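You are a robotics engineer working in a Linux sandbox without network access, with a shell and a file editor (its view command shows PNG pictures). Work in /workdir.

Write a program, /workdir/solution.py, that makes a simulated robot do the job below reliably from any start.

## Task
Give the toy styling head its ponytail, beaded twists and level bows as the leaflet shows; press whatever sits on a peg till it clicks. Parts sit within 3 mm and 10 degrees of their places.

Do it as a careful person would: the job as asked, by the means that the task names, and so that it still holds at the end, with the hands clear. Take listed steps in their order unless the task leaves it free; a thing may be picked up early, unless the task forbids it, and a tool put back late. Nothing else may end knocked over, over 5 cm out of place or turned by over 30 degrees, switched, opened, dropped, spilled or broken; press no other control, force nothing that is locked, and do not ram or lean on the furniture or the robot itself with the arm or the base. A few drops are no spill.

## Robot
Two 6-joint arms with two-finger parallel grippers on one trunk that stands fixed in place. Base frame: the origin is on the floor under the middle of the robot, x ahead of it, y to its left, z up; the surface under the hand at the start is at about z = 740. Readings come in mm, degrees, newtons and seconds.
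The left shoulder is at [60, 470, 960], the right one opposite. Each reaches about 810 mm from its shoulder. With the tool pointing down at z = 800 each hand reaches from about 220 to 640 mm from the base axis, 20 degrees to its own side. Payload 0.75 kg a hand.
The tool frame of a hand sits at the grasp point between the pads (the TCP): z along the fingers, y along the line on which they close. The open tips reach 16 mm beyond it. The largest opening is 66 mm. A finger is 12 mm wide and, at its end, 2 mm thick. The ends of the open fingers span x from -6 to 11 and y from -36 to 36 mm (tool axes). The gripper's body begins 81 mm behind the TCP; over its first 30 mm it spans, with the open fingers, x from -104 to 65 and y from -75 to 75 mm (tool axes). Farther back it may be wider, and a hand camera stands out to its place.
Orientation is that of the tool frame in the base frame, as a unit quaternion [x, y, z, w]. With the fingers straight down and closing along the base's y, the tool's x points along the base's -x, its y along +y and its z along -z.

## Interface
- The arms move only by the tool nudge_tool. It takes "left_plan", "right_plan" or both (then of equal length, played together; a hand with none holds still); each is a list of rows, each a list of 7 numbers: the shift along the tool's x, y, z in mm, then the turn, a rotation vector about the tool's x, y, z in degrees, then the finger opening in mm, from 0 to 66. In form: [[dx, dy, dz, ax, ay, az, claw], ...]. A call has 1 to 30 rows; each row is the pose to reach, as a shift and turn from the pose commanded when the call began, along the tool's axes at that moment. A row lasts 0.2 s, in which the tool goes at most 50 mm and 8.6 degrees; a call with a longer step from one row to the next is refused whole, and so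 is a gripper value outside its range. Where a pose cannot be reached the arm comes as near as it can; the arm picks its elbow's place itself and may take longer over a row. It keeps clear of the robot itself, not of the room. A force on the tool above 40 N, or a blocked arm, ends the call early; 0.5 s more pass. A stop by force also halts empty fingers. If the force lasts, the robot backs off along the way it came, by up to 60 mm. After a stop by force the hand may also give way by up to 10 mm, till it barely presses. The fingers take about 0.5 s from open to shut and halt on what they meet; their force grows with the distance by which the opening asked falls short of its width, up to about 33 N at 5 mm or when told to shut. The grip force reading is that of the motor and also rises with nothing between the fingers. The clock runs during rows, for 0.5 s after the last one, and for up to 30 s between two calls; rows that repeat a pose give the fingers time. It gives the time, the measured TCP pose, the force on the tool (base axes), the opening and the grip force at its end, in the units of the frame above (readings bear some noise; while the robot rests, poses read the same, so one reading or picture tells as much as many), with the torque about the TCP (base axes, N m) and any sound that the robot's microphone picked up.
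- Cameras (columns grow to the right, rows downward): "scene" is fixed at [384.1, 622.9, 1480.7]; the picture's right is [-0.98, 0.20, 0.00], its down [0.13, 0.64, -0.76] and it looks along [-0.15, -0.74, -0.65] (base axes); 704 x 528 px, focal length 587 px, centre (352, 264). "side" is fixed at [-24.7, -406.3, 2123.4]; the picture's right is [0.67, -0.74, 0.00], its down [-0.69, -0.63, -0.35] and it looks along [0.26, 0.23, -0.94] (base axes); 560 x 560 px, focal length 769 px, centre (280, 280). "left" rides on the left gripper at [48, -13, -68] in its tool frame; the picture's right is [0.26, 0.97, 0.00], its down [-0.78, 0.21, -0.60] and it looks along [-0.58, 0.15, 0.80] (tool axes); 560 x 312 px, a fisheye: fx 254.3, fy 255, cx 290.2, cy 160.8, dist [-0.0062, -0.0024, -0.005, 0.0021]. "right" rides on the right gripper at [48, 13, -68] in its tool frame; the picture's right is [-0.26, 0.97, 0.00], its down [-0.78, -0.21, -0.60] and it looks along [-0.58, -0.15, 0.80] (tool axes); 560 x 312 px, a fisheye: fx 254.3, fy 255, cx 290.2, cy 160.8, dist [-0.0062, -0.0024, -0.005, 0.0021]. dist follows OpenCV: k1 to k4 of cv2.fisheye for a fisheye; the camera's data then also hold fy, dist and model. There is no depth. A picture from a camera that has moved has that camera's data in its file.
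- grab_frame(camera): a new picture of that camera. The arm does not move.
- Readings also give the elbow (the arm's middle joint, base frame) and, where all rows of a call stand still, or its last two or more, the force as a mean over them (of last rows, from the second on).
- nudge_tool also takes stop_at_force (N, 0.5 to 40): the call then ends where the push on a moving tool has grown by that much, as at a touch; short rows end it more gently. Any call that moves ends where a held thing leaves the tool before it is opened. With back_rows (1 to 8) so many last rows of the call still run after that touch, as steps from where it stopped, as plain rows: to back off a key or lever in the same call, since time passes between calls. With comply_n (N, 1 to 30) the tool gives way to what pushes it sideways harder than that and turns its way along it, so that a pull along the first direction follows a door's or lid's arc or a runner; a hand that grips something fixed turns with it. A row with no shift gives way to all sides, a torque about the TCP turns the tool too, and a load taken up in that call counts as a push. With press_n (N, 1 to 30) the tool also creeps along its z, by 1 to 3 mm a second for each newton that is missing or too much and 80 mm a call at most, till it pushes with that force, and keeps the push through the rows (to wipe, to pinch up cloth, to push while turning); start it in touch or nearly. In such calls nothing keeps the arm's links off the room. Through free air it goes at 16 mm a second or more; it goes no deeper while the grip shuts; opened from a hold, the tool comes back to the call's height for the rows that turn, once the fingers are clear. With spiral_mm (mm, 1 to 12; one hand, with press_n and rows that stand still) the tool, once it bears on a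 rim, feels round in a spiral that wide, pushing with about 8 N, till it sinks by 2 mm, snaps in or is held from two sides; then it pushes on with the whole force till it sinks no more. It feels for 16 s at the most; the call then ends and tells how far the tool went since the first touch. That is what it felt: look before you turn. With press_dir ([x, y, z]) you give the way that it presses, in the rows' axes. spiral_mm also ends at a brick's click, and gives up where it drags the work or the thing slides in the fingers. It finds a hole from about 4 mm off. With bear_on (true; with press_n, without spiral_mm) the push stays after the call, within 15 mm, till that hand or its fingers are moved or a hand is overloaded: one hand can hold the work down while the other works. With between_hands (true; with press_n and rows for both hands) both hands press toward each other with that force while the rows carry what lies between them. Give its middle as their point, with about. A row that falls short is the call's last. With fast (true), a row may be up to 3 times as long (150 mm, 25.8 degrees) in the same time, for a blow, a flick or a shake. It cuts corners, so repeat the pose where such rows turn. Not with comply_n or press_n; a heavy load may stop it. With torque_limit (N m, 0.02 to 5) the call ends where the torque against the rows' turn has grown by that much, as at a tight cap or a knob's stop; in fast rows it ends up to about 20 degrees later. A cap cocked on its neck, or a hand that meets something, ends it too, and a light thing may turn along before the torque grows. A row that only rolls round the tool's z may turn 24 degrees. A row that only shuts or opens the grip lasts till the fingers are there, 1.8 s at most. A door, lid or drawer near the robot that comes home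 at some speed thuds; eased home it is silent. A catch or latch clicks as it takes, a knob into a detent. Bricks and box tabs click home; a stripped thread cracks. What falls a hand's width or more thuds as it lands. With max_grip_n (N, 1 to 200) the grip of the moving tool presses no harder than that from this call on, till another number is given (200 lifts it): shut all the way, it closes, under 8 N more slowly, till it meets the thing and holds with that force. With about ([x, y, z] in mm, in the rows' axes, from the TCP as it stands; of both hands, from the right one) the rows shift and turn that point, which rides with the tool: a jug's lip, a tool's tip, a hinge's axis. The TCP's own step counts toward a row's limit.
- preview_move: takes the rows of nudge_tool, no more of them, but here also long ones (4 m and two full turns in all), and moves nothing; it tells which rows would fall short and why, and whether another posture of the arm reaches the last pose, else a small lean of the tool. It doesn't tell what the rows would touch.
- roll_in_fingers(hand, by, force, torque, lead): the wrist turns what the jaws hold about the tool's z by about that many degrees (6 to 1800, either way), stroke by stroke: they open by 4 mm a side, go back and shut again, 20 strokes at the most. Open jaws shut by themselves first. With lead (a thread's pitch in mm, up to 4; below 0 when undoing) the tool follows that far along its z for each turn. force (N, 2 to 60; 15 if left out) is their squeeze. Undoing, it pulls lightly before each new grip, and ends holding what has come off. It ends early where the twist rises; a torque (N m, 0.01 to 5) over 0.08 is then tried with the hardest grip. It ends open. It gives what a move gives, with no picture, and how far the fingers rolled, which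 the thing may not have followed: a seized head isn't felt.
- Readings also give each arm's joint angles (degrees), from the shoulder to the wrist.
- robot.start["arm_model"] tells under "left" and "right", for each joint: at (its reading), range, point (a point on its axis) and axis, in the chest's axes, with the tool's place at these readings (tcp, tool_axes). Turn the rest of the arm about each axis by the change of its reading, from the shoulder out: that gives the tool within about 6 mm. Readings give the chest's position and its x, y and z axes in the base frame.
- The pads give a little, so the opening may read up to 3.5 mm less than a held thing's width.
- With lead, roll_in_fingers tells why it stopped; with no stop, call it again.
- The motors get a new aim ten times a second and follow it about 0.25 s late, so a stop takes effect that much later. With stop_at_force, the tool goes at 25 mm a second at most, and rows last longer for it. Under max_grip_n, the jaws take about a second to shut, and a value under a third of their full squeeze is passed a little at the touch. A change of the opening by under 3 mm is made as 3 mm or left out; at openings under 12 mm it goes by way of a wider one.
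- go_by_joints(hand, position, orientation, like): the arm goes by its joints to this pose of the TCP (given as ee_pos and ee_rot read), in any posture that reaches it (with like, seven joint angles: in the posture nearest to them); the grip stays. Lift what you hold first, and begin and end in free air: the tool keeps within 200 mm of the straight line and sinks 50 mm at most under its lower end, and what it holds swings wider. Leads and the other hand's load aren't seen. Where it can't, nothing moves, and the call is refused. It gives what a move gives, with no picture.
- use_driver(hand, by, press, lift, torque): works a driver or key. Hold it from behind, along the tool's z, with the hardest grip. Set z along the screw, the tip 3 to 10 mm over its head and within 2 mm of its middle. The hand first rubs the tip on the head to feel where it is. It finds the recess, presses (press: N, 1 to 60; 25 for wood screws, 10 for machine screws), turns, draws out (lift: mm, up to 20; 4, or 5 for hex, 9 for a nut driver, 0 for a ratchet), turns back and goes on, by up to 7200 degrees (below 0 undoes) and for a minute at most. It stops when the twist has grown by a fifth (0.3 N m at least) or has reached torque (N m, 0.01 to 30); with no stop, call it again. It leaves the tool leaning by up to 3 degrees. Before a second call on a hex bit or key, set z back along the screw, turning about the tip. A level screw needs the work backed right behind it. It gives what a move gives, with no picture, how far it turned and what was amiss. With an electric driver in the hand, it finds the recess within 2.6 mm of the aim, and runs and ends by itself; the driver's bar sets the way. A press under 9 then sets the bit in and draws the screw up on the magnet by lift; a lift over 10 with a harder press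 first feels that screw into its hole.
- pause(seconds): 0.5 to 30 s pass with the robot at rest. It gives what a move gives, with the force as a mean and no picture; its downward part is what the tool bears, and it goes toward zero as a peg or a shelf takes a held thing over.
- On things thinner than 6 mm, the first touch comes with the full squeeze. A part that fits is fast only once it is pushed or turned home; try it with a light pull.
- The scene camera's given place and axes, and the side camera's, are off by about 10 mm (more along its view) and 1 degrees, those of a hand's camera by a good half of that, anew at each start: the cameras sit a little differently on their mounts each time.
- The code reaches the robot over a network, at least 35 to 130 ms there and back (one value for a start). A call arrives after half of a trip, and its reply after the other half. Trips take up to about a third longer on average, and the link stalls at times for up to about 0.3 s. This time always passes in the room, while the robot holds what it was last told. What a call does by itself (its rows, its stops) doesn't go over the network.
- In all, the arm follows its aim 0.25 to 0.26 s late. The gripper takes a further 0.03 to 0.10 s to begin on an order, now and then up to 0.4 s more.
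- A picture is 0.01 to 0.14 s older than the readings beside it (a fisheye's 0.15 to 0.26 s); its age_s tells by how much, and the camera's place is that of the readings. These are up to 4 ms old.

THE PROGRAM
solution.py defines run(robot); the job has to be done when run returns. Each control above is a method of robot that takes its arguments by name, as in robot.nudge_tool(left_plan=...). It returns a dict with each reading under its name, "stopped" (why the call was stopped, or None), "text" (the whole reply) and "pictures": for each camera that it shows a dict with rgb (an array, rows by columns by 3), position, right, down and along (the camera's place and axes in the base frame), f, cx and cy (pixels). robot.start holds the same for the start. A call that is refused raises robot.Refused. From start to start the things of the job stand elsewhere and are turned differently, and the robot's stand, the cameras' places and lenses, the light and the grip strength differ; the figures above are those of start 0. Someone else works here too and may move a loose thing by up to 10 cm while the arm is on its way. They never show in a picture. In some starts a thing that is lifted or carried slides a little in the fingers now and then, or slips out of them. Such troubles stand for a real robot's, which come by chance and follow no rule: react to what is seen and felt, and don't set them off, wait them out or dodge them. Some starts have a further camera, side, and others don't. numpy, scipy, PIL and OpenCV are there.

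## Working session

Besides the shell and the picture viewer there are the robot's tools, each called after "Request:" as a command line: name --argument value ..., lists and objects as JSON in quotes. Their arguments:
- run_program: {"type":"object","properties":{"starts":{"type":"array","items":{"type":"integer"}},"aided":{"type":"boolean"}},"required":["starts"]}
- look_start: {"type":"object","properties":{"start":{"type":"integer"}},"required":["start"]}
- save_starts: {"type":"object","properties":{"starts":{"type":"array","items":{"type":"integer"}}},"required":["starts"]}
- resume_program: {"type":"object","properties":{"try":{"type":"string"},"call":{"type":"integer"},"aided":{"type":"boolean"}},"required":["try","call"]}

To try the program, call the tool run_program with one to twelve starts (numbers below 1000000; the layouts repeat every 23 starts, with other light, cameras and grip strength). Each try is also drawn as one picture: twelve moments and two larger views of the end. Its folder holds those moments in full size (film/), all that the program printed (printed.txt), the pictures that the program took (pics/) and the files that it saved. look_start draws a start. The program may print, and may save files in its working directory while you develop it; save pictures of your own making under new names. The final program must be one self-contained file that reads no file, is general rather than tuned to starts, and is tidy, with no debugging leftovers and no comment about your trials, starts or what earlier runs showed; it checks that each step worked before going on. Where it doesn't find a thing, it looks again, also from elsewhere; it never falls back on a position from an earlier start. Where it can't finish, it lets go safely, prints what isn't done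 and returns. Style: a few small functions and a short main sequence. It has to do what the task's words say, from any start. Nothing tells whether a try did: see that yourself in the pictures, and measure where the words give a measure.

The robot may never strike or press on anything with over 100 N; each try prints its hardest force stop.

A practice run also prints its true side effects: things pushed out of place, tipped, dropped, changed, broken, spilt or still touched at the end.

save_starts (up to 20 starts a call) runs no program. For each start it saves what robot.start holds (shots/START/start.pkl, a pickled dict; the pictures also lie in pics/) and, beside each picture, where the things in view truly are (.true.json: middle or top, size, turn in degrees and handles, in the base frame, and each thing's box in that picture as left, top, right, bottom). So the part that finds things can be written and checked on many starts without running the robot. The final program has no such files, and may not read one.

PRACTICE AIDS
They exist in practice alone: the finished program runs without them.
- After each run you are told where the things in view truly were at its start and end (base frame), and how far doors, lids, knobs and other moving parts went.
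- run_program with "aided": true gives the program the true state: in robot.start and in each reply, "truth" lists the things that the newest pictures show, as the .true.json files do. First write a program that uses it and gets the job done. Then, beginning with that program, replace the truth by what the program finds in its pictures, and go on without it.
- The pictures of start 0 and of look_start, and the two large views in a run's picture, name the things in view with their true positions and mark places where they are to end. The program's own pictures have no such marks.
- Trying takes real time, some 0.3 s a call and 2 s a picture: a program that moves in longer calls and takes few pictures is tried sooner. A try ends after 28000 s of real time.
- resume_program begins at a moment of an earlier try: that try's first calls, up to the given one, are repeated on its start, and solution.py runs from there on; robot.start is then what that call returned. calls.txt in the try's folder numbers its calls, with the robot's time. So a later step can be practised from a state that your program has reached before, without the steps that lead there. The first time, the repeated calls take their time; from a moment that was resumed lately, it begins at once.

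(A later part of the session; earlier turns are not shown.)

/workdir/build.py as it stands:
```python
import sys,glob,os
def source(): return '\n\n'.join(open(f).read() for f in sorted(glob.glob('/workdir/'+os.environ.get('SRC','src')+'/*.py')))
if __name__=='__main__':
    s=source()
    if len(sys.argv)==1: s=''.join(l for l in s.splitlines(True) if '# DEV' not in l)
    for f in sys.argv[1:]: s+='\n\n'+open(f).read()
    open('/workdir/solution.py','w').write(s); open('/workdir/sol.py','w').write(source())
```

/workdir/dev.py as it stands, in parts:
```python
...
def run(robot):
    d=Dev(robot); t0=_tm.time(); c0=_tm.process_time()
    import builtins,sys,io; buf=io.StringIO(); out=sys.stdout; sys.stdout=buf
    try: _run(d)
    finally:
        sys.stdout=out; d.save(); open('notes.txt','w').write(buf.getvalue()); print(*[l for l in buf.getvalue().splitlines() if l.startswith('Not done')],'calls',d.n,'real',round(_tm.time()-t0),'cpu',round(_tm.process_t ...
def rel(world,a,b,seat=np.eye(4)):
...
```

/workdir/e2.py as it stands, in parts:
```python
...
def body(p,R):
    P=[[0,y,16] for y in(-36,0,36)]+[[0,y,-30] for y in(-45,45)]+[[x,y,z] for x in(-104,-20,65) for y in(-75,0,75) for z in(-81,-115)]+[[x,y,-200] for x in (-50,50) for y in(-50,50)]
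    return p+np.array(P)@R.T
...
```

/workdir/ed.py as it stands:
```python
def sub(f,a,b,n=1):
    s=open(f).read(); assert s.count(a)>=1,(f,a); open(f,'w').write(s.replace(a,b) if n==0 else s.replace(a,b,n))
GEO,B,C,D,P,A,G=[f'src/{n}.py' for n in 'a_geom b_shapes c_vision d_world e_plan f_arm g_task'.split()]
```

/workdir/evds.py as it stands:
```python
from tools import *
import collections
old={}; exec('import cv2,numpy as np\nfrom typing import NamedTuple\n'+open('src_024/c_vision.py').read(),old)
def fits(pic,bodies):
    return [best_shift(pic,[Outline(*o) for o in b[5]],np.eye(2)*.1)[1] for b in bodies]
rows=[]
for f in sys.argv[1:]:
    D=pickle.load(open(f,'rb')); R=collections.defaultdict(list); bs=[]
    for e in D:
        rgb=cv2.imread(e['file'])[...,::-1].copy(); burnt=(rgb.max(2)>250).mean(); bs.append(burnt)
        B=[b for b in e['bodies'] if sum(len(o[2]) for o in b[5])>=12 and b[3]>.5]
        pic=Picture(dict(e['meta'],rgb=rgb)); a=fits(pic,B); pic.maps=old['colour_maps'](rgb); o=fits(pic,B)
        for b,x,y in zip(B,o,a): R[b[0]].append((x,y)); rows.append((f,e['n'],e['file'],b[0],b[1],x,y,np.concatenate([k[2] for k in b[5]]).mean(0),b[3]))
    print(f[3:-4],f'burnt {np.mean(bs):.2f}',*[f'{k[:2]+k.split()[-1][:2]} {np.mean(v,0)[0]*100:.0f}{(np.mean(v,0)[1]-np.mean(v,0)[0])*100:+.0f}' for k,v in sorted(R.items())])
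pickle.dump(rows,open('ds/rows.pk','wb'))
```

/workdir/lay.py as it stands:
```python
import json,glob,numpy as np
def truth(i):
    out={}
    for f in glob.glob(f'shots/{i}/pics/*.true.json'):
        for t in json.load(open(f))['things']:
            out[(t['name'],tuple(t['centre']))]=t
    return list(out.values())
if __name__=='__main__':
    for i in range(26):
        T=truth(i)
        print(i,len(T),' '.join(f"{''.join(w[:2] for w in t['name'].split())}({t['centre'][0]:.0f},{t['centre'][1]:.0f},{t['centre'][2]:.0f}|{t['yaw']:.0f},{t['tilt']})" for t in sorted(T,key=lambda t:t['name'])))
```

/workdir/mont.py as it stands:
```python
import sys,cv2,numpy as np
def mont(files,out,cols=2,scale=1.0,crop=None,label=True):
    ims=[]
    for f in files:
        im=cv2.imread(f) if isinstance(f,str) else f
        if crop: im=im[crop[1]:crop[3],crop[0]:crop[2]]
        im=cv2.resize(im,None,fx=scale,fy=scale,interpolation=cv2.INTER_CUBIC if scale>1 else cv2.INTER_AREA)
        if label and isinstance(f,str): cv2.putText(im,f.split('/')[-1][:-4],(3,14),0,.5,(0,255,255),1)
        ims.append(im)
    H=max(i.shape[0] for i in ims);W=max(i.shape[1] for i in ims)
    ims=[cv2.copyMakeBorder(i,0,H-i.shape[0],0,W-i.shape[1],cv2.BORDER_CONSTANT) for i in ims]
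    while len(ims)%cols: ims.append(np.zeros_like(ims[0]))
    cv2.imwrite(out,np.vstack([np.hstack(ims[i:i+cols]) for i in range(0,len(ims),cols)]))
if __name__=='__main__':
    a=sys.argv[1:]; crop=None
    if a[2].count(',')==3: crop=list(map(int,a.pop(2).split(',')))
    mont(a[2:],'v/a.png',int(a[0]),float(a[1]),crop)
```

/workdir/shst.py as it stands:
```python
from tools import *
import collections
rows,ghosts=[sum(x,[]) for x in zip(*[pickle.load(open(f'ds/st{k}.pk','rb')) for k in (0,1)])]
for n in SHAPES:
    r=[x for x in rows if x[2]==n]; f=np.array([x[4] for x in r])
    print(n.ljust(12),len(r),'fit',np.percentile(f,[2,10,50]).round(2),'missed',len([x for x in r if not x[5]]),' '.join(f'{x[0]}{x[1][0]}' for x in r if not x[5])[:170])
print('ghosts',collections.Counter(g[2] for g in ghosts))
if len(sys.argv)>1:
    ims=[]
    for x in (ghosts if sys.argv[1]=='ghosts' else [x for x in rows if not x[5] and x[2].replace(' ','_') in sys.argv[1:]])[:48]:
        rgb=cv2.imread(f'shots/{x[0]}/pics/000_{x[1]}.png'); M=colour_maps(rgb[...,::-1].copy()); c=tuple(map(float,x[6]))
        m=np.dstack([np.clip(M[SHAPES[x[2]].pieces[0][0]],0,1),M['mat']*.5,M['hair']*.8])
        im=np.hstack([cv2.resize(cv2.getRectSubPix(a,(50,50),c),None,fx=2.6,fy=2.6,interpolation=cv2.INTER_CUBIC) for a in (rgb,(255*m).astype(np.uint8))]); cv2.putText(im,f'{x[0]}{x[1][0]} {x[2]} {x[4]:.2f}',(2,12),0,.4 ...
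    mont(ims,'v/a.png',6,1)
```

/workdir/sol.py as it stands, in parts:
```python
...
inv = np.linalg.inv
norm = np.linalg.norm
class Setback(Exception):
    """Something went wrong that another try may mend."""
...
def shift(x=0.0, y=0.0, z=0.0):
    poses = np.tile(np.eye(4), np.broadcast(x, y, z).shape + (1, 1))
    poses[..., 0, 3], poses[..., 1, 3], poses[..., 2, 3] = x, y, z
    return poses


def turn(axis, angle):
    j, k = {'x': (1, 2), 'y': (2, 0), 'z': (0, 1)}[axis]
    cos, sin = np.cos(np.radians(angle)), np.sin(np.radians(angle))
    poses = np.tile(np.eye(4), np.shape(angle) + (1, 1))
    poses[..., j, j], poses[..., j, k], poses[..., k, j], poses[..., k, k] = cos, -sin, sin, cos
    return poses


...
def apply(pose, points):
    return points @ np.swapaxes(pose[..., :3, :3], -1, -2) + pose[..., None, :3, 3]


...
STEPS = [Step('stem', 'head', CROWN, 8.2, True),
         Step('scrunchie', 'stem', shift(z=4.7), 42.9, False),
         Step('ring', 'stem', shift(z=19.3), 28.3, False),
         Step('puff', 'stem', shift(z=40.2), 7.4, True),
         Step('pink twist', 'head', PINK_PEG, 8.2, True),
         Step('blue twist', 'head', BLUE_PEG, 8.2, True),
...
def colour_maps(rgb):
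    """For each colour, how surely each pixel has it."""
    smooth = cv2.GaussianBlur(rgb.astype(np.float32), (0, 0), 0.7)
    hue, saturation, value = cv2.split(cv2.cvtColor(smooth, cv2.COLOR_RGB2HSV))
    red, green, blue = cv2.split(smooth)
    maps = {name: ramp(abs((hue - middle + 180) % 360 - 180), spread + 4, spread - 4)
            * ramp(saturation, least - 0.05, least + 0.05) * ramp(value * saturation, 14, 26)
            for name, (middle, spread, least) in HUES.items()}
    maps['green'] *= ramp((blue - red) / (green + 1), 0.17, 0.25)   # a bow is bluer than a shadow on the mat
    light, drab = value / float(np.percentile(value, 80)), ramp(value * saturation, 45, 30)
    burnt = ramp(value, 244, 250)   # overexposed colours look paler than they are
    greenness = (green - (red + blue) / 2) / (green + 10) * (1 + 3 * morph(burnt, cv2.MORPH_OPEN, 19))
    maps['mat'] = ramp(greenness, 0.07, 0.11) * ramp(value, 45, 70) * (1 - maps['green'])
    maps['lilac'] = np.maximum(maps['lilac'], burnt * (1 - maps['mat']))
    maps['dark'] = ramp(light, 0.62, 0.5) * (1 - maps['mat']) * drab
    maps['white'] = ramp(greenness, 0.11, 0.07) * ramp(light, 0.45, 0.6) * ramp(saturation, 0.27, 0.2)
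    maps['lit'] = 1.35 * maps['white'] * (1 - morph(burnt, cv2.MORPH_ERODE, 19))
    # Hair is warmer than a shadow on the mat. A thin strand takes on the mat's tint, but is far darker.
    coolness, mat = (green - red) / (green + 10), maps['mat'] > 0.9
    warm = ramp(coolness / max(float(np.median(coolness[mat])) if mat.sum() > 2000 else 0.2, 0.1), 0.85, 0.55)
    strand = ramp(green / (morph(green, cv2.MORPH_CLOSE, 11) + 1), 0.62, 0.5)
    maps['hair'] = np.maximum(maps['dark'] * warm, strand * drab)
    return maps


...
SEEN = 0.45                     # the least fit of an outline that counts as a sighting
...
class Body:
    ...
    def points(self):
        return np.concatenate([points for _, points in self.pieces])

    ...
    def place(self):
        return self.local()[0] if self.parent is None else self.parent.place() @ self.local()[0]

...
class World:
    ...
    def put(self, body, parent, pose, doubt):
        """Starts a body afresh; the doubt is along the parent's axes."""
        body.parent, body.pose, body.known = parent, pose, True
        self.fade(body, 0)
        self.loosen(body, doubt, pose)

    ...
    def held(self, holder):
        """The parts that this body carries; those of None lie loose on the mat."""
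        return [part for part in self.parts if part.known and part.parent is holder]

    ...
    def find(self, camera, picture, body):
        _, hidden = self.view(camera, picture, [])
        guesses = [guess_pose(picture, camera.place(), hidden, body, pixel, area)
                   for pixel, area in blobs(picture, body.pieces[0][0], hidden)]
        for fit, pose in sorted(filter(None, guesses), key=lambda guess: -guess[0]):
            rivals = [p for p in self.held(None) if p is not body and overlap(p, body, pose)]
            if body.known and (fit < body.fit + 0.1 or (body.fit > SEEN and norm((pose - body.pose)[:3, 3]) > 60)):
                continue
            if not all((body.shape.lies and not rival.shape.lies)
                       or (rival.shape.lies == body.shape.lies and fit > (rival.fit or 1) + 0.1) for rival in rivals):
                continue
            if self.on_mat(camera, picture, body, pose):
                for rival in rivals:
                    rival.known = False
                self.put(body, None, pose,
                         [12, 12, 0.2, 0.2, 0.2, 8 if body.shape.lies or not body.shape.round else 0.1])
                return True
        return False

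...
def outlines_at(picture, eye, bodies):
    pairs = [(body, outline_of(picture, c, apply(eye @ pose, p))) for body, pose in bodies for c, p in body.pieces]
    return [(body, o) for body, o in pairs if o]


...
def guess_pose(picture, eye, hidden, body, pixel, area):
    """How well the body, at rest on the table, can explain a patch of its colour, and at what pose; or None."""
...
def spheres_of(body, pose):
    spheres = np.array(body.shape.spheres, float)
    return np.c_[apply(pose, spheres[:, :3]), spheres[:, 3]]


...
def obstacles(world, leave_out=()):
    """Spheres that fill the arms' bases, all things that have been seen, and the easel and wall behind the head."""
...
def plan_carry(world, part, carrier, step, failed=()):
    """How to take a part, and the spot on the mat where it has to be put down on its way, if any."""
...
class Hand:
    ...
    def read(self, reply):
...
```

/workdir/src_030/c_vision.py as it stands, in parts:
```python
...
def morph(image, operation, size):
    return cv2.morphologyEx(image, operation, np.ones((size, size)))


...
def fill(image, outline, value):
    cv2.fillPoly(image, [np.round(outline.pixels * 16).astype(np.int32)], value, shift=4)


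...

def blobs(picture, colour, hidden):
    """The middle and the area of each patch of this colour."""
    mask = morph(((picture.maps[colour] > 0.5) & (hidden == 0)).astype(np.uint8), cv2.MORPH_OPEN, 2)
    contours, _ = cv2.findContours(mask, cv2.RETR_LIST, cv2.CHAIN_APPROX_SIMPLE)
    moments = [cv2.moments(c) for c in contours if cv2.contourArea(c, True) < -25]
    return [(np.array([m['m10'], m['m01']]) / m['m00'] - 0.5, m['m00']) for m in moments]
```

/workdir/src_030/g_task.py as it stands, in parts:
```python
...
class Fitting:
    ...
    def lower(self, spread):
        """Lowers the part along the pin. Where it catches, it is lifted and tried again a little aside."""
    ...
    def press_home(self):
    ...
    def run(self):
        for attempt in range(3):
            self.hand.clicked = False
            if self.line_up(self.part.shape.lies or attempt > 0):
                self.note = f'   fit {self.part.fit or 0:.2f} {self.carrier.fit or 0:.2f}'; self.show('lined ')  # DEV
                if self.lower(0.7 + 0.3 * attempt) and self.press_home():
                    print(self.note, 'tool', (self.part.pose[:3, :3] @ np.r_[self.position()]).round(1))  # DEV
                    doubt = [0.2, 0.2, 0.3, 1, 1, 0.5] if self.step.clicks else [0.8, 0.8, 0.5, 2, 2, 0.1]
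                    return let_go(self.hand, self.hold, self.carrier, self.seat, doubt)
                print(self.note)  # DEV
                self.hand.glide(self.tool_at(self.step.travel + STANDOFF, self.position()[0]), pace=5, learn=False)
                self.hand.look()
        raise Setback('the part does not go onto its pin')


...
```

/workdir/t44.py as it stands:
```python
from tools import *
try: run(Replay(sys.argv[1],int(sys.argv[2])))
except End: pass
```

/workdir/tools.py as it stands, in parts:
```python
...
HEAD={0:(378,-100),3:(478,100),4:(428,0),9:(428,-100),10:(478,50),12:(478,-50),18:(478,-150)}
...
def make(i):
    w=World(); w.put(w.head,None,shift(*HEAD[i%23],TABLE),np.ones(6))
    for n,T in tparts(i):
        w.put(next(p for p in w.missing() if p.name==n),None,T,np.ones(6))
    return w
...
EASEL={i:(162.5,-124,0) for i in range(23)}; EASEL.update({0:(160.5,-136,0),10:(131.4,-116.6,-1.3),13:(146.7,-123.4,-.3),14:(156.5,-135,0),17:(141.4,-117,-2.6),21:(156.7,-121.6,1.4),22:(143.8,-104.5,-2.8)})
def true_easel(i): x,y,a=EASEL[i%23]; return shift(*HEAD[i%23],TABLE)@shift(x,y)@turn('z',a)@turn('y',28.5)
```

View /workdir/v/a.png

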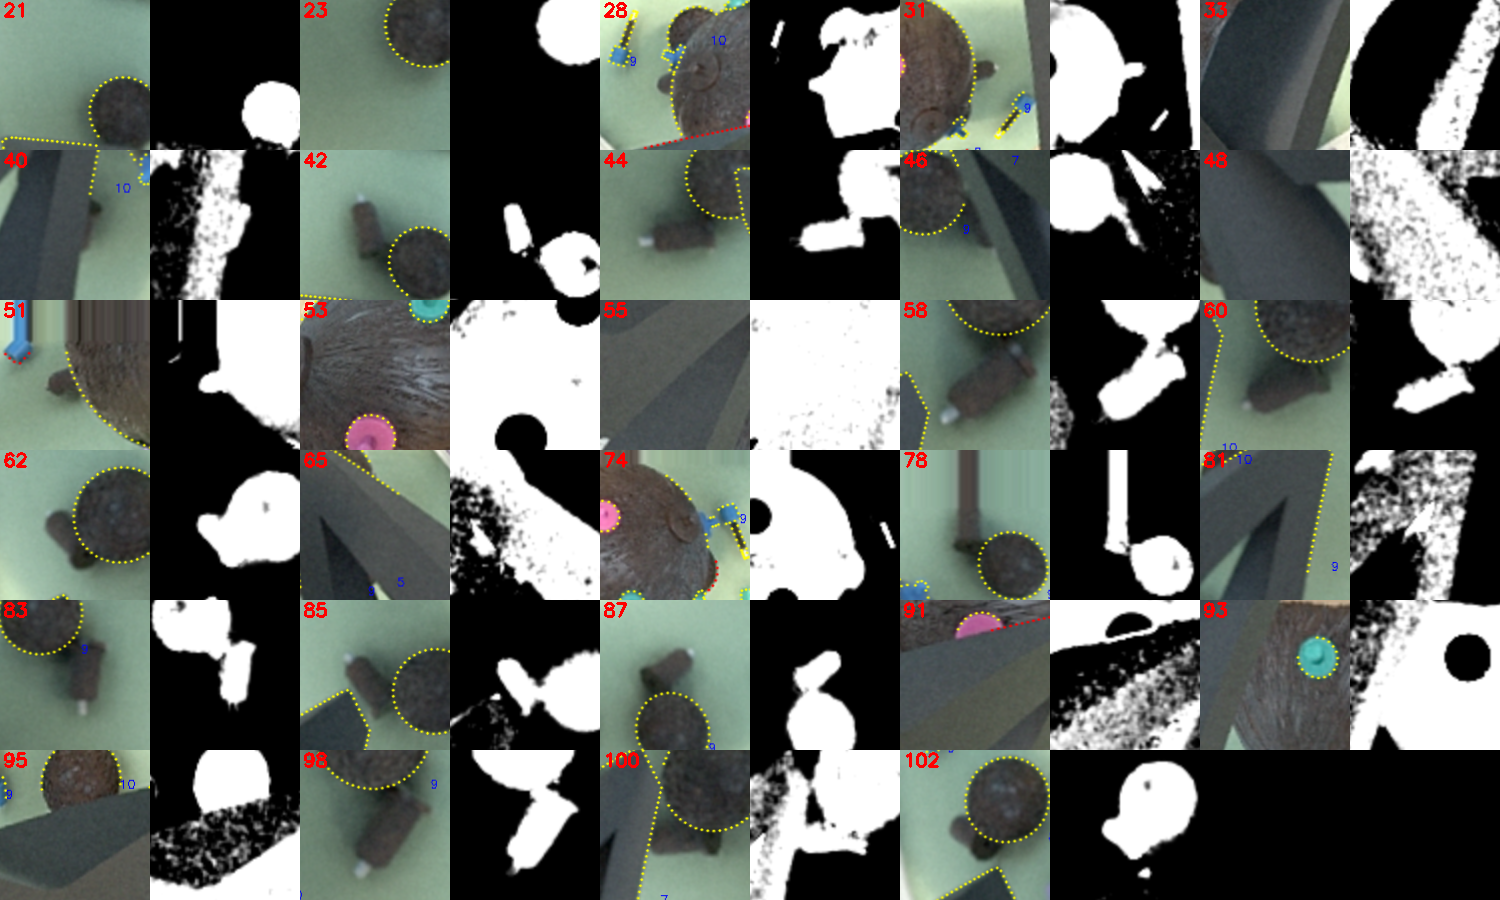

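```bash
cd /workdir && python3 - <<'EOF'
from ed import *
s=open(C).read(); i=s.index('def blobs(')
s=s[:i]+'''def blobs(picture, colour, hidden, explained):
    """The middle and the area of each patch of this colour: whole, parted at its necks, and less what is explained."""
    mask, patches = (picture.maps[colour] > 0.5) & (hidden == 0), []
    for pixels, neck in ((mask, 2), (mask & (explained == 0), 3), (mask, 9)):
        opened = morph(pixels.astype(np.uint8), cv2.MORPH_OPEN, neck)
        contours, _ = cv2.findContours(opened, cv2.RETR_LIST, cv2.CHAIN_APPROX_SIMPLE)
        for m in [cv2.moments(c) for c in contours if cv2.contourArea(c, True) < -25]:
            middle = np.array([m['m10'], m['m01']]) / m['m00'] - 0.5
            if all(norm(middle - other) > 4 for other, _ in patches):
                patches.append((middle, m['m00']))
    return patches
'''
open(C,'w').write(s)
sub(D,"""        guesses = [guess_pose(picture, camera.place(), hidden, body, pixel, area)
                   for pixel, area in blobs(picture, body.pieces[0][0], hidden)]""",
"""        seen = [(b, b.place()) for b in self.things if b.known and b is not body and (b.fit or 0) > SEEN]
        explained = np.zeros_like(hidden)
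        for _, o in outlines_at(picture, inv(camera.place()), seen):
            fill(explained, o, 1)
        patches = blobs(picture, body.pieces[0][0], hidden, morph(explained, cv2.MORPH_DILATE, 5))
        guesses = [guess_pose(picture, camera.place(), hidden, body, pixel, area) for pixel, area in patches]""")
EOF
tail -c 200 src_030/c_vision.py | od -c | tail -3; python3 t44.py 30:1012 103; time (python3 evst.py 0 & python3 evst.py 1; wait); python3 shst.py ghosts
```

```text
0000260   0   0   '   ]   )       f   o   r       m       i   n       m
0000300   o   m   e   n   t   s   ]  \n
0000310
easel [ 163. -132.] missing []
stem right 6.3 tilt -90 relay # 23
stem: the part is no longer where it was
stem right 0.6 tilt 60  # 44
replay ends at 48 nudge_tool
head         212 fit [0.52 0.6  0.76] missed 138 0l 1l 2l 3l 4l 5l 7l 9l 10l 11l 12l 13l 14l 16l 17l 18l 19l 21l 23l 24l 25l 1001l 1002l 1003l 1005l 1006l 1007l 1008l 1010l 1012l 1013l 1014l 1017l 1018l 1019l 1020l 1021
stem         139 fit [0.53 0.67 0.91] missed 12 5l 1009l 1040l 1055l 3r 14r 1006r 1015r 1035r 1038r 1052r 1061r
bow          210 fit [0.72 0.8  0.9 ] missed 1 1006l
scrunchie    133 fit [1. 1. 1.] missed 0 
ring         110 fit [0.91 0.99 1.  ] missed 0 
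puff         95 fit [0.89 1.   1.  ] missed 0 
pink twist   125 fit [0.71 0.79 0.92] missed 8 1l 1017l 1033l 1040l 1063l 11r 1010r 1045r
blue twist   114 fit [0.08 0.71 0.89] missed 11 1008l 1055l 1058l 1078l 21r 1010r 1040r 1042r 1056r 1067r 1079r
white bead   204 fit [0.76 0.85 0.97] missed 2 1040l 1001r
purple bead  238 fit [0.77 0.9  0.99] missed 0 
pink bobble  110 fit [0.89 0.97 1.  ] missed 1 1056r
blue bobble  127 fit [0.85 0.95 1.  ] missed 7 1030l 1037l 1076l 18r 1042r 1049r 1062r
ghosts Counter({'blue bobble': 10, 'stem': 7, 'pink bobble': 7, 'white bead': 4, 'blue twist': 3})
real	4m23.916s
user	7m39.766s
sys	0m0.795s
```

View /workdir/v/a.png

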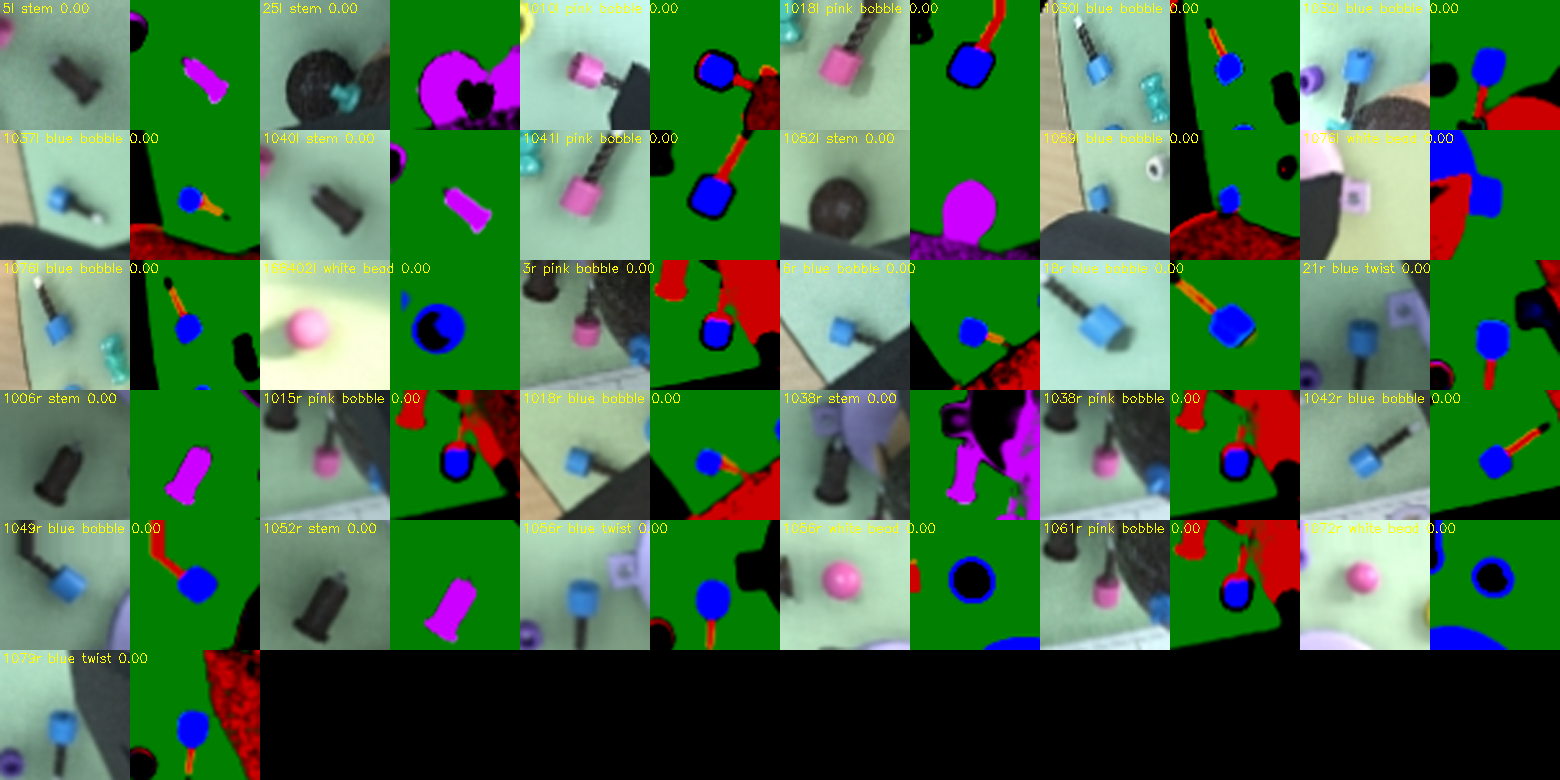

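```bash
cd /workdir && python3 - <<'EOF'
from ed import *
sub(C,"""    maps['lit'] = 1.35 * maps['white'] * (1 - morph(burnt, cv2.MORPH_ERODE, 19))
""","""    fringe = morph(maps['pink'], cv2.MORPH_DILATE, 7)   # where pink blurs into the mat, it looks grey
    maps['lit'] = 1.35 * maps['white'] * (1 - fringe) * (1 - morph(burnt, cv2.MORPH_ERODE, 19))
""")
EOF
grep -H 'no longer\|moved\|not where' runs/*/notes.txt | cut -c6-70 | sed 's/notes.txt//; s/: the part.*//' | uniq -c | tr '\n' ';'; echo; python3 evds.py ds/25_168402.pkl ds/25_586446.pkl ds/20_56.pkl ds/22_26.pkl
```

```text
      1 015_start0/:purple bead;      8 015_start21/:white bead;      1 017_start2/:purple bead;      1 017_start21/:white bead;      2 017_start4/:scrunchie;      1 017_start4/:blue twist;      2 018_start4/:white bead;      2 019_start36/:white bead;      1 019_start38/:pink twist;      2 019_start39/:puff;      1 019_start41/:stem;      3 019_start45/:pink twist;      1 020_start41/:stem;      1 020_start41/:white bead;      2 020_start43/:purple bead;      2 020_start52/:ring;      1 022_start26/:pink twist;      1 022_start46/:pink bobble;      3 022_start49/:pink twist;      2 022_start51/:white bead;      1 023_start49/:stem;      2 025_start252230/:pink twist;      1 025_start586446/:stem;      2 025_start586446/:pink twist;      2 025_start586446/:blue twist;      1 025_start586446/:white bead;      1 030_start1006/:ring;      1 030_start1012/:stem;      1 030_start1071/:scrunchie;
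25_168402 burnt 0.04 blbo 99+0 bltw 73-0 bobo 87+3 hehe 69+4 pibo 90+5 pitw 79+1 pupu 91-0 pube 86+8 riri 100+0 scsc 98+0 stst 75-0 whbe 86+0
25_586446 burnt 0.04 blbo 89+0 bltw 76-0 bobo 87+1 hehe 70+0 pibo 99+0 pitw 77+0 pupu 87-0 pube 90+6 riri 94+0 scsc 97+0 stst 62-0 whbe 79+0
20_56 burnt 0.02 blbo 100+0 bltw 86-0 bobo 93+1 hehe 80+0 pibo 99+0 pitw 88+0 pupu 94-0 pube 92+5 riri 98+0 scsc 98+0 stst 80-0 whbe 84+0
22_26 burnt 0.03 blbo 100+0 bltw 87-0 bobo 85+3 hehe 80+0 pibo 100+0 pitw 78+0 pupu 96-0 pube 85+6 riri 100+0 scsc 97+0 stst 74-0 whbe 83+0
```

```bash
cd /workdir && cat > t50.py <<'EOF'
from tools import *
# move the part that is due to a random free place; can it be planned?
rng=np.random.default_rng(int(sys.argv[1])); t0=time.time(); n=0; costs=[]
while time.time()-t0<500:
    L=rng.integers(23); k=rng.integers(14); w=make(L)
    for st in STEPS[:k]:
        p=rng.choice([p for p in w.held(None) if p.name==st.part]); w.put(p,next(t for t in w.things if t.name==st.onto),st.seat,np.ones(6))
    st=STEPS[k]; p=rng.choice([p for p in w.held(None) if p.name==st.part]); car=next(t for t in w.things if t.name==st.onto); w.easel=lambda:true_easel(L)
    S=obstacles(w,[p]); c=apply(p.pose,p.points()).mean(0)*[1,1,0]
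    for _ in range(200):
        a=rng.uniform(0,7); d=rng.uniform(40,100); P=shift(*c+[d*np.cos(a),d*np.sin(a),0])@turn('z',rng.uniform(0,360))@shift(*-c)@p.pose; s=spheres_of(p,P)
        gap=(norm(s[:,None,:3]-S[:,:3],axis=-1)-s[:,None,3]-S[:,3]).min(); r=P[:2,3]-HEAD[L]
        if gap>3 and -180<r[0]<190 and abs(r[1])<320 and not (r[0]>EASEL[L][0]-10 and r[1]<100): break
    else: continue
    p.pose=P; take,spot=plan_carry(w,p,car,st); n+=1; costs.append(take.cost)
    if take.cost>25: print(L,st.part,P[:2,3].round(),'rel',r.round(),'gap',gap.round(),'cost',round(take.cost,1),flush=True)
print(n,np.percentile(np.minimum(costs,99),[50,80,90,95]))
EOF
python3 t50.py 1 > ds/a.log & python3 t50.py 2 > ds/b.log; wait; cat ds/a.log ds/b.log
```

```text
12 blue bobble [606. -15.] rel [128.  35.] gap 21.0 cost 27.9
3 stem [596. 108.] rel [118.   8.] gap 14.0 cost 40.8
18 white bead [ 586. -124.] rel [108.  26.] gap 32.0 cost 33.0
267 [1.32 3.71 4.98 6.72]
18 white bead [587. -91.] rel [109.  59.] gap 38.0 cost inf
15 ring [201. -85.] rel [-177.   15.] gap 85.0 cost 26.8
299 [1.28 3.96 6.32 9.35]
```

```bash
cd /workdir && python3 - <<'EOF'
from ed import *
sub(G,"""                if self.lower(0.7 + 0.3 * attempt) and self.press_home():
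""","""                lowered = self.lower(0.7 + 0.3 * attempt)
                if lowered and self.press_home():
""")
sub(G,"""        raise Setback('the part does not go onto its pin')""","""                if lowered and self.part.shape.ball:    # a ball can roll in the fingers without showing it
                    break
        raise Setback('the part does not go onto its pin')""")
EOF
grep -n -A22 "    def run(self)" src/g_task.py | cut -c1-150; python3 build.py dev.py; rm -rf src_031; cp -r src src_031
```

```text
240:    def run(self):
241-        for attempt in range(3):
242-            self.hand.clicked = False
243-            if self.line_up(self.part.shape.lies or attempt > 0):
244-                self.note = f'   fit {self.part.fit or 0:.2f} {self.carrier.fit or 0:.2f}'; self.show('lined ')  # DEV
245-                lowered = self.lower(0.7 + 0.3 * attempt)
246-                if lowered and self.press_home():
247-                    print(self.note, 'tool', (self.part.pose[:3, :3] @ np.r_[self.position()]).round(1))  # DEV
248-                    doubt = [0.2, 0.2, 0.3, 1, 1, 0.5] if self.step.clicks else [0.8, 0.8, 0.5, 2, 2, 0.1]
249-                    return let_go(self.hand, self.hold, self.carrier, self.seat, doubt)
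250-                print(self.note)  # DEV
251-                self.hand.glide(self.tool_at(self.step.travel + STANDOFF, self.position()[0]), pace=5, learn=False)
252-                self.hand.look()
253-                if lowered and self.part.shape.ball:    # a ball can roll in the fingers without showing it
254-                    break
255-        raise Setback('the part does not go onto its pin')
256-
257-
258-# ---------------------------------------------------------------- the job
259-
260-def choose(world, carrier, step, failed):
261-    """Which part to take for a step, how, and where to put it down on the way; None if none can be taken."""
262-    plans = [(part, *plan_carry(world, part, carrier, step, failed))
```

Request:
run_program --starts '[1012,948991,1018,1001,1040,1076,1056,1038]' --aided false

```text
start 1012: the program ran to its end; ended at 689 s after 443 calls; force stops 0; side effects: none; picture: runs/031_start1012/film.png
truly, at the start (base frame, mm): pink toy scrunchie middle [296.0, -195.0, 747.0], turned -14.0 degrees; yellow ponytail ring middle [496.0, 11.0, 746.0], turned 81.0 degrees; white hair bead middle [262.0, -292.0, 748.0], turned 105.0 degrees; purple hair bead middle [262.0, 87.0, 748.0], turned -123.0 degrees; white hair bead middle [310.0, 126.0, 748.0], turned 135.0 degrees; purple hair bead middle [237.0, -44.0, 748.0], turned 88.0 degrees; ponytail stem middle [479.0, -156.0, 751.0], turned -60.0 degrees; curly hair puff middle [384.0, -246.0, 763.0], turned -83.0 degrees; pink banded hair twist middle [365.0, 158.0, 750.0], turned -110.0 degrees; pink ball bobble middle [435.0, 192.0, 751.0], turned 39.0 degrees; blue banded hair twist middle [429.0, -347.0, 750.0], turned -166.0 degrees; blue ball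 bobble middle [348.0, -4.0, 751.0], turned 139.0 degrees; green toy bow middle [523.0, 153.0, 748.0], turned -62.0 degrees; green toy bow middle [355.0, -359.0, 748.0], turned 78.0 degrees; leaflet middle [635.0, -236.0, 873.0], turned -90.0 degrees
truly, at the end (base frame, mm): pink toy scrunchie middle [378.0, -102.0, 916.0], turned -13.0 degrees; yellow ponytail ring middle [378.0, -101.0, 930.0], turned 82.0 degrees; white hair bead middle [390.0, -164.0, 899.0], turned 156.0 degrees; purple hair bead middle [391.0, -27.0, 909.0], turned 139.0 degrees; white hair bead middle [389.0, -38.0, 899.0], turned 40.0 degrees; purple hair bead middle [391.0, -175.0, 909.0], turned 118.0 degrees; ponytail stem middle [378.0, -101.0, 928.0], turned -140.0 degrees; curly hair puff middle [378.0, -101.0, 968.0], turned 69.0 degrees; pink banded hair twist middle [390.0, -35.0, 903.0], turned -180.0 degrees; pink ball bobble middle [394.0, -11.0, 924.0], turned -105.0 degrees; blue banded hair twist middle [390.0, -167.0, 903.0], turned -61.0 degrees; blue ball bobble middle [394.0, -191.0, 924.0], turned 46.0 degrees; green toy bow middle [330.0, -68.0, 879.0], turned 52.0 degrees; green toy bow middle [330.0, -134.0, 879.0], turned 128.0 degrees; floral chest drawer middle [348.0, 497.0, 780.0], turned -87.0 degrees; grooved mirror post middle [453.0, 472.0, 790.0], turned 90.0 degrees
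calls 443 real 657 cpu 65

start 948991: the program ran to its end; ended at 819 s after 500 calls; force stops 0; side effects: none; picture: runs/031_start948991/film.png
truly, at the start (base frame, mm): pink toy scrunchie middle [309.0, -151.0, 747.0], turned -171.0 degrees; yellow ponytail ring middle [298.0, 46.0, 746.0], turned 151.0 degrees; white hair bead middle [338.0, -260.0, 748.0], turned 3.0 degrees; purple hair bead middle [265.0, -282.0, 748.0], turned -87.0 degrees; white hair bead middle [365.0, 35.0, 748.0], turned -130.0 degrees; purple hair bead middle [462.0, 7.0, 748.0], turned -87.0 degrees; ponytail stem middle [497.0, -280.0, 751.0], turned -96.0 degrees; curly hair puff middle [263.0, -422.0, 763.0], turned 128.0 degrees; pink banded hair twist middle [399.0, -54.0, 750.0], turned -171.0 degrees; pink ball bobble middle [468.0, 101.0, 751.0], turned -108.0 degrees; blue banded hair twist middle [411.0, -414.0, 750.0], turned 24.0 degrees; blue ball bobble middle [322.0, -88.0, 751.0], turned -15.0 degrees; green toy bow middle [534.0, -226.0, 748.0], turned -131.0 degrees; green toy bow middle [430.0, -335.0, 748.0], turned 21.0 degrees; floral chest drawer middle [398.0, 447.0, 780.0], turned -87.0 degrees; floral chest drawer middle [398.0, 537.0, 780.0], turned -95.0 degrees
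truly, at the end (base frame, mm): pink toy scrunchie middle [428.0, -150.0, 916.0], turned -156.0 degrees; yellow ponytail ring middle [428.0, -151.0, 930.0], turned 0.0 degrees; white hair bead middle [439.0, -214.0, 899.0], turned 99.0 degrees; purple hair bead middle [441.0, -225.0, 909.0], turned -8.0 degrees; white hair bead middle [440.0, -88.0, 899.0], turned 15.0 degrees; purple hair bead middle [441.0, -77.0, 909.0], turned -37.0 degrees; ponytail stem middle [428.0, -151.0, 928.0], turned 46.0 degrees; curly hair puff middle [428.0, -151.0, 968.0], turned 52.0 degrees; pink banded hair twist middle [440.0, -85.0, 903.0], turned 178.0 degrees; pink ball bobble middle [444.0, -61.0, 924.0], turned -125.0 degrees; blue banded hair twist middle [440.0, -217.0, 903.0], turned -81.0 degrees; blue ball bobble middle [444.0, -241.0, 924.0], turned -82.0 degrees; green toy bow middle [380.0, -184.0, 879.0], turned -52.0 degrees; green toy bow middle [380.0, -118.0, 879.0], turned 52.0 degrees; slotted parts rack middle [503.0, 522.0, 747.0], turned -90.0 degrees
calls 500 real 774 cpu 74

start 1018: the program ran to its end; ended at 770 s after 461 calls; force stops 0; side effects: none; picture: runs/031_start1018/film.png
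truly, at the start (base frame, mm): pink toy scrunchie middle [282.0, 19.0, 747.0], turned -44.0 degrees; yellow ponytail ring middle [524.0, 52.0, 746.0], turned -1.0 degrees; white hair bead middle [276.0, -353.0, 748.0], turned -135.0 degrees; purple hair bead middle [283.0, 130.0, 748.0], turned 40.0 degrees; white hair bead middle [471.0, -187.0, 748.0], turned -46.0 degrees; purple hair bead middle [263.0, -169.0, 748.0], turned 16.0 degrees; ponytail stem middle [361.0, 161.0, 751.0], turned -56.0 degrees; curly hair puff middle [480.0, -26.0, 763.0], turned 56.0 degrees; pink banded hair twist middle [369.0, 82.0, 750.0], turned 164.0 degrees; pink ball bobble middle [556.0, 122.0, 751.0], turned -5.0 degrees; blue banded hair twist middle [462.0, -368.0, 750.0], turned 50.0 degrees; blue ball bobble middle [442.0, -299.0, 751.0], turned -112.0 degrees; green toy bow middle [365.0, 33.0, 748.0], turned -168.0 degrees; green toy bow middle [200.0, -220.0, 748.0], turned -155.0 degrees; grooved mirror post middle [453.0, 472.0, 790.0], turned 90.0 degrees; floral chest drawer middle [348.0, 497.0, 780.0], turned -87.0 degrees
truly, at the end (base frame, mm): pink toy scrunchie middle [378.0, -101.0, 916.0], turned -60.0 degrees; yellow ponytail ring middle [378.0, -102.0, 930.0], turned -1.0 degrees; white hair bead middle [389.0, -38.0, 899.0], turned 62.0 degrees; purple hair bead middle [391.0, -27.0, 909.0], turned -31.0 degrees; white hair bead middle [389.0, -164.0, 899.0], turned 98.0 degrees; purple hair bead middle [391.0, -175.0, 909.0], turned 169.0 degrees; ponytail stem middle [378.0, -101.0, 928.0], turned 59.0 degrees; curly hair puff middle [378.0, -101.0, 968.0], turned 72.0 degrees; pink banded hair twist middle [390.0, -35.0, 903.0], turned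 122.0 degrees; pink ball bobble middle [394.0, -11.0, 924.0], turned 161.0 degrees; blue banded hair twist middle [390.0, -167.0, 903.0], turned -123.0 degrees; blue ball bobble middle [394.0, -191.0, 924.0], turned -112.0 degrees; green toy bow middle [330.0, -68.0, 879.0], turned 52.0 degrees; green toy bow middle [330.0, -134.0, 879.0], turned -52.0 degrees; floral chest drawer middle [348.0, 497.0, 780.0], turned -87.0 degrees; grooved mirror post middle [453.0, 472.0, 790.0], turned 90.0 degrees
calls 461 real 733 cpu 92

start 1001: the program ran to its end; ended at 1209 s after 627 calls; force stops 0; side effects: none; picture: runs/031_start1001/film.png
truly, at the start (base frame, mm): pink toy scrunchie middle [429.0, -286.0, 747.0], turned 30.0 degrees; yellow ponytail ring middle [586.0, 168.0, 746.0], turned 82.0 degrees; white hair bead middle [529.0, -310.0, 748.0], turned 121.0 degrees; purple hair bead middle [425.0, -226.0, 748.0], turned 92.0 degrees; white hair bead middle [567.0, -166.0, 748.0], turned 109.0 degrees; purple hair bead middle [342.0, -117.0, 748.0], turned -164.0 degrees; ponytail stem middle [568.0, 93.0, 751.0], turned 12.0 degrees; curly hair puff middle [521.0, -234.0, 763.0], turned -122.0 degrees; pink banded hair twist middle [359.0, 219.0, 750.0], turned -103.0 degrees; pink ball bobble middle [513.0, 103.0, 751.0], turned -27.0 degrees; blue banded hair twist middle [304.0, -344.0, 750.0], turned -10.0 degrees; blue ball bobble middle [596.0, -59.0, 751.0], turned 43.0 degrees; green toy bow middle [360.0, -205.0, 748.0], turned 4.0 degrees; green toy bow middle [448.0, -356.0, 748.0], turned 52.0 degrees
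truly, at the end (base frame, mm): pink toy scrunchie middle [478.0, -50.0, 916.0], turned -165.0 degrees; yellow ponytail ring middle [478.0, -52.0, 930.0], turned 38.0 degrees; white hair bead middle [489.0, -114.0, 899.0], turned -108.0 degrees; purple hair bead middle [491.0, -125.0, 909.0], turned 179.0 degrees; white hair bead middle [490.0, 12.0, 899.0], turned -154.0 degrees; purple hair bead middle [491.0, 23.0, 909.0], turned -69.0 degrees; ponytail stem middle [478.0, -51.0, 928.0], turned 46.0 degrees; curly hair puff middle [478.0, -51.0, 968.0], turned 148.0 degrees; pink banded hair twist middle [490.0, 15.0, 903.0], turned 103.0 degrees; pink ball bobble middle [494.0, 39.0, 924.0], turned 108.0 degrees; blue banded hair twist middle [490.0, -117.0, 903.0], turned -138.0 degrees; blue ball bobble middle [494.0, -141.0, 924.0], turned -125.0 degrees; green toy bow middle [430.0, -84.0, 879.0], turned -52.0 degrees; green toy bow middle [430.0, -18.0, 879.0], turned 52.0 degrees; floral chest drawer middle [448.0, 547.0, 780.0], turned -87.0 degrees; gold drawer knob middle [353.0, 567.0, 749.0], turned -90.0 degrees
calls 627 real 1001 cpu 131

start 1040: the program ran to its end; ended at 889 s after 504 calls; force stops 0; side effects: none; picture: runs/031_start1040/film.png
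truly, at the start (base frame, mm): pink toy scrunchie middle [406.0, -210.0, 747.0], turned -171.0 degrees; yellow ponytail ring middle [440.0, 64.0, 746.0], turned 93.0 degrees; white hair bead middle [403.0, -297.0, 748.0], turned 143.0 degrees; purple hair bead middle [614.0, 134.0, 748.0], turned 92.0 degrees; white hair bead middle [351.0, 125.0, 748.0], turned -2.0 degrees; purple hair bead middle [463.0, -319.0, 748.0], turned 33.0 degrees; ponytail stem middle [588.0, 46.0, 751.0], turned -34.0 degrees; curly hair puff middle [573.0, -226.0, 763.0], turned 136.0 degrees; pink banded hair twist middle [583.0, -23.0, 750.0], turned -15.0 degrees; pink ball bobble middle [476.0, 14.0, 751.0], turned -168.0 degrees; blue banded hair twist middle [453.0, -399.0, 750.0], turned 173.0 degrees; blue ball bobble middle [370.0, 6.0, 751.0], turned -129.0 degrees; green toy bow middle [350.0, -102.0, 748.0], turned 28.0 degrees; green toy bow middle [289.0, -53.0, 748.0], turned 113.0 degrees
truly, at the end (base frame, mm): pink toy scrunchie middle [478.0, -101.0, 916.0], turned 69.0 degrees; yellow ponytail ring middle [477.0, -101.0, 930.0], turned 152.0 degrees; white hair bead middle [490.0, -164.0, 899.0], turned -142.0 degrees; purple hair bead middle [491.0, -27.0, 909.0], turned 172.0 degrees; white hair bead middle [489.0, -38.0, 899.0], turned -58.0 degrees; purple hair bead middle [491.0, -175.0, 909.0], turned 123.0 degrees; ponytail stem middle [478.0, -101.0, 928.0], turned 19.0 degrees; curly hair puff middle [478.0, -101.0, 968.0], turned 44.0 degrees; pink banded hair twist middle [490.0, -35.0, 903.0], turned 147.0 degrees; pink ball bobble middle [494.0, -11.0, 924.0], turned -62.0 degrees; blue banded hair twist middle [490.0, -167.0, 903.0], turned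 51.0 degrees; blue ball bobble middle [494.0, -191.0, 924.0], turned 148.0 degrees; green toy bow middle [430.0, -134.0, 879.0], turned -51.0 degrees; green toy bow middle [430.0, -68.0, 879.0], turned 52.0 degrees; floral chest drawer middle [448.0, 497.0, 780.0], turned -87.0 degrees; grooved mirror post middle [553.0, 472.0, 790.0], turned 90.0 degrees
calls 504 real 815 cpu 112

start 1076: the program ran to its end; ended at 876 s after 522 calls; force stops 0; side effects: none; picture: runs/031_start1076/film.png
truly, at the start (base frame, mm): pink toy scrunchie middle [326.0, -198.0, 747.0], turned -135.0 degrees; yellow ponytail ring middle [313.0, 81.0, 746.0], turned 143.0 degrees; white hair bead middle [575.0, -266.0, 748.0], turned 28.0 degrees; purple hair bead middle [342.0, -118.0, 748.0], turned 29.0 degrees; white hair bead middle [557.0, -174.0, 748.0], turned -122.0 degrees; purple hair bead middle [551.0, -373.0, 748.0], turned 59.0 degrees; ponytail stem middle [330.0, -273.0, 751.0], turned -131.0 degrees; curly hair puff middle [458.0, -260.0, 763.0], turned -150.0 degrees; pink banded hair twist middle [462.0, 58.0, 750.0], turned -135.0 degrees; pink ball bobble middle [553.0, -12.0, 751.0], turned -114.0 degrees; blue banded hair twist middle [397.0, -437.0, 750.0], turned -150.0 degrees; blue ball bobble middle [479.0, -423.0, 751.0], turned -30.0 degrees; green toy bow middle [381.0, -43.0, 748.0], turned 106.0 degrees; green toy bow middle [438.0, -361.0, 748.0], turned 18.0 degrees
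truly, at the end (base frame, mm): pink toy scrunchie middle [478.0, -150.0, 916.0], turned 69.0 degrees; yellow ponytail ring middle [478.0, -150.0, 930.0], turned 128.0 degrees; white hair bead middle [490.0, -88.0, 899.0], turned 118.0 degrees; purple hair bead middle [491.0, -77.0, 909.0], turned 25.0 degrees; white hair bead middle [489.0, -214.0, 899.0], turned 44.0 degrees; purple hair bead middle [491.0, -225.0, 909.0], turned 41.0 degrees; ponytail stem middle [478.0, -151.0, 928.0], turned -166.0 degrees; curly hair puff middle [478.0, -151.0, 968.0], turned -166.0 degrees; pink banded hair twist middle [490.0, -85.0, 903.0], turned 161.0 degrees; pink ball bobble middle [494.0, -61.0, 924.0], turned -51.0 degrees; blue banded hair twist middle [490.0, -217.0, 903.0], turned -122.0 degrees; blue ball bobble middle [494.0, -241.0, 924.0], turned 98.0 degrees; green toy bow middle [430.0, -184.0, 879.0], turned -52.0 degrees; green toy bow middle [430.0, -118.0, 879.0], turned 52.0 degrees; floral chest drawer middle [448.0, 447.0, 780.0], turned -87.0 degrees; gold drawer knob middle [353.0, 467.0, 749.0], turned -90.0 degrees
calls 522 real 799 cpu 70

start 1056: the program ran to its end; ended at 807 s after 489 calls; force stops 0; side effects: none; picture: runs/031_start1056/film.png
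truly, at the start (base frame, mm): pink toy scrunchie middle [368.0, -184.0, 747.0], turned 6.0 degrees; yellow ponytail ring middle [422.0, 256.0, 746.0], turned -23.0 degrees; white hair bead middle [542.0, 5.0, 748.0], turned 154.0 degrees; purple hair bead middle [259.0, 94.0, 748.0], turned 75.0 degrees; white hair bead middle [549.0, 275.0, 748.0], turned 62.0 degrees; purple hair bead middle [464.0, -100.0, 748.0], turned -60.0 degrees; ponytail stem middle [309.0, -35.0, 751.0], turned 1.0 degrees; curly hair puff middle [424.0, 172.0, 763.0], turned -14.0 degrees; pink banded hair twist middle [438.0, 340.0, 750.0], turned 85.0 degrees; pink ball bobble middle [316.0, 22.0, 751.0], turned 113.0 degrees; blue banded hair twist middle [461.0, -61.0, 750.0], turned -101.0 degrees; blue ball bobble middle [316.0, 168.0, 751.0], turned 61.0 degrees; green toy bow middle [518.0, 141.0, 748.0], turned 158.0 degrees; green toy bow middle [355.0, -61.0, 748.0], turned -104.0 degrees
truly, at the end (base frame, mm): pink toy scrunchie middle [429.0, 49.0, 916.0], turned -130.0 degrees; yellow ponytail ring middle [428.0, 48.0, 930.0], turned 141.0 degrees; white hair bead middle [439.0, -14.0, 899.0], turned -96.0 degrees; purple hair bead middle [441.0, 124.0, 909.0], turned 40.0 degrees; white hair bead middle [440.0, 112.0, 899.0], turned -72.0 degrees; purple hair bead middle [441.0, -25.0, 909.0], turned 117.0 degrees; ponytail stem middle [428.0, 49.0, 928.0], turned -165.0 degrees; curly hair puff middle [428.0, 49.0, 968.0], turned 121.0 degrees; pink banded hair twist middle [440.0, 115.0, 903.0], turned 39.0 degrees; pink ball bobble middle [444.0, 139.0, 924.0], turned 177.0 degrees; blue banded hair twist middle [440.0, -16.0, 903.0], turned -134.0 degrees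; blue ball bobble middle [444.0, -41.0, 924.0], turned -38.0 degrees; green toy bow middle [380.0, 82.0, 879.0], turned 52.0 degrees; green toy bow middle [380.0, 16.0, 879.0], turned 128.0 degrees; white round brick middle [288.0, -510.0, 752.0], turned 84.0 degrees; white two-by-two brick middle [357.0, -514.0, 752.0], turned 86.0 degrees
calls 489 real 733 cpu 65

start 1038: the program ran to its end; ended at 936 s after 515 calls; force stops 0; side effects: none; picture: runs/031_start1038/film.png
truly, at the start (base frame, mm): pink toy scrunchie middle [375.0, 229.0, 747.0], turned -88.0 degrees; yellow ponytail ring middle [556.0, 326.0, 746.0], turned -93.0 degrees; white hair bead middle [582.0, -193.0, 748.0], turned 47.0 degrees; purple hair bead middle [354.0, -8.0, 748.0], turned -101.0 degrees; white hair bead middle [412.0, 291.0, 748.0], turned 6.0 degrees; purple hair bead middle [353.0, -201.0, 748.0], turned -128.0 degrees; ponytail stem middle [514.0, 24.0, 751.0], turned -104.0 degrees; curly hair puff middle [578.0, -50.0, 763.0], turned -94.0 degrees; pink banded hair twist middle [563.0, 54.0, 750.0], turned 152.0 degrees; pink ball bobble middle [534.0, 227.0, 751.0], turned -84.0 degrees; blue banded hair twist middle [501.0, -112.0, 750.0], turned 98.0 degrees; blue ball bobble middle [390.0, -95.0, 751.0], turned 152.0 degrees; green toy bow middle [321.0, 135.0, 748.0], turned -131.0 degrees; green toy bow middle [421.0, -37.0, 748.0], turned 13.0 degrees
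truly, at the end (base frame, mm): pink toy scrunchie middle [478.0, 98.0, 916.0], turned 76.0 degrees; yellow ponytail ring middle [478.0, 98.0, 930.0], turned 12.0 degrees; white hair bead middle [490.0, 36.0, 899.0], turned -40.0 degrees; purple hair bead middle [491.0, 173.0, 909.0], turned -17.0 degrees; white hair bead middle [489.0, 162.0, 899.0], turned -68.0 degrees; purple hair bead middle [491.0, 25.0, 909.0], turned -12.0 degrees; ponytail stem middle [478.0, 99.0, 928.0], turned 159.0 degrees; curly hair puff middle [478.0, 99.0, 968.0], turned -19.0 degrees; pink banded hair twist middle [490.0, 165.0, 903.0], turned 170.0 degrees; pink ball bobble middle [494.0, 189.0, 924.0], turned 110.0 degrees; blue banded hair twist middle [490.0, 33.0, 903.0], turned -172.0 degrees; blue ball bobble middle [494.0, 9.0, 924.0], turned -180.0 degrees; green toy bow middle [430.0, 66.0, 879.0], turned 128.0 degrees; green toy bow middle [430.0, 132.0, 879.0], turned -128.0 degrees; white round brick middle [338.0, -461.0, 752.0], turned 84.0 degrees; white one-by-two brick middle [336.0, -514.0, 752.0], turned -89.0 degrees
calls 515 real 881 cpu 152
```

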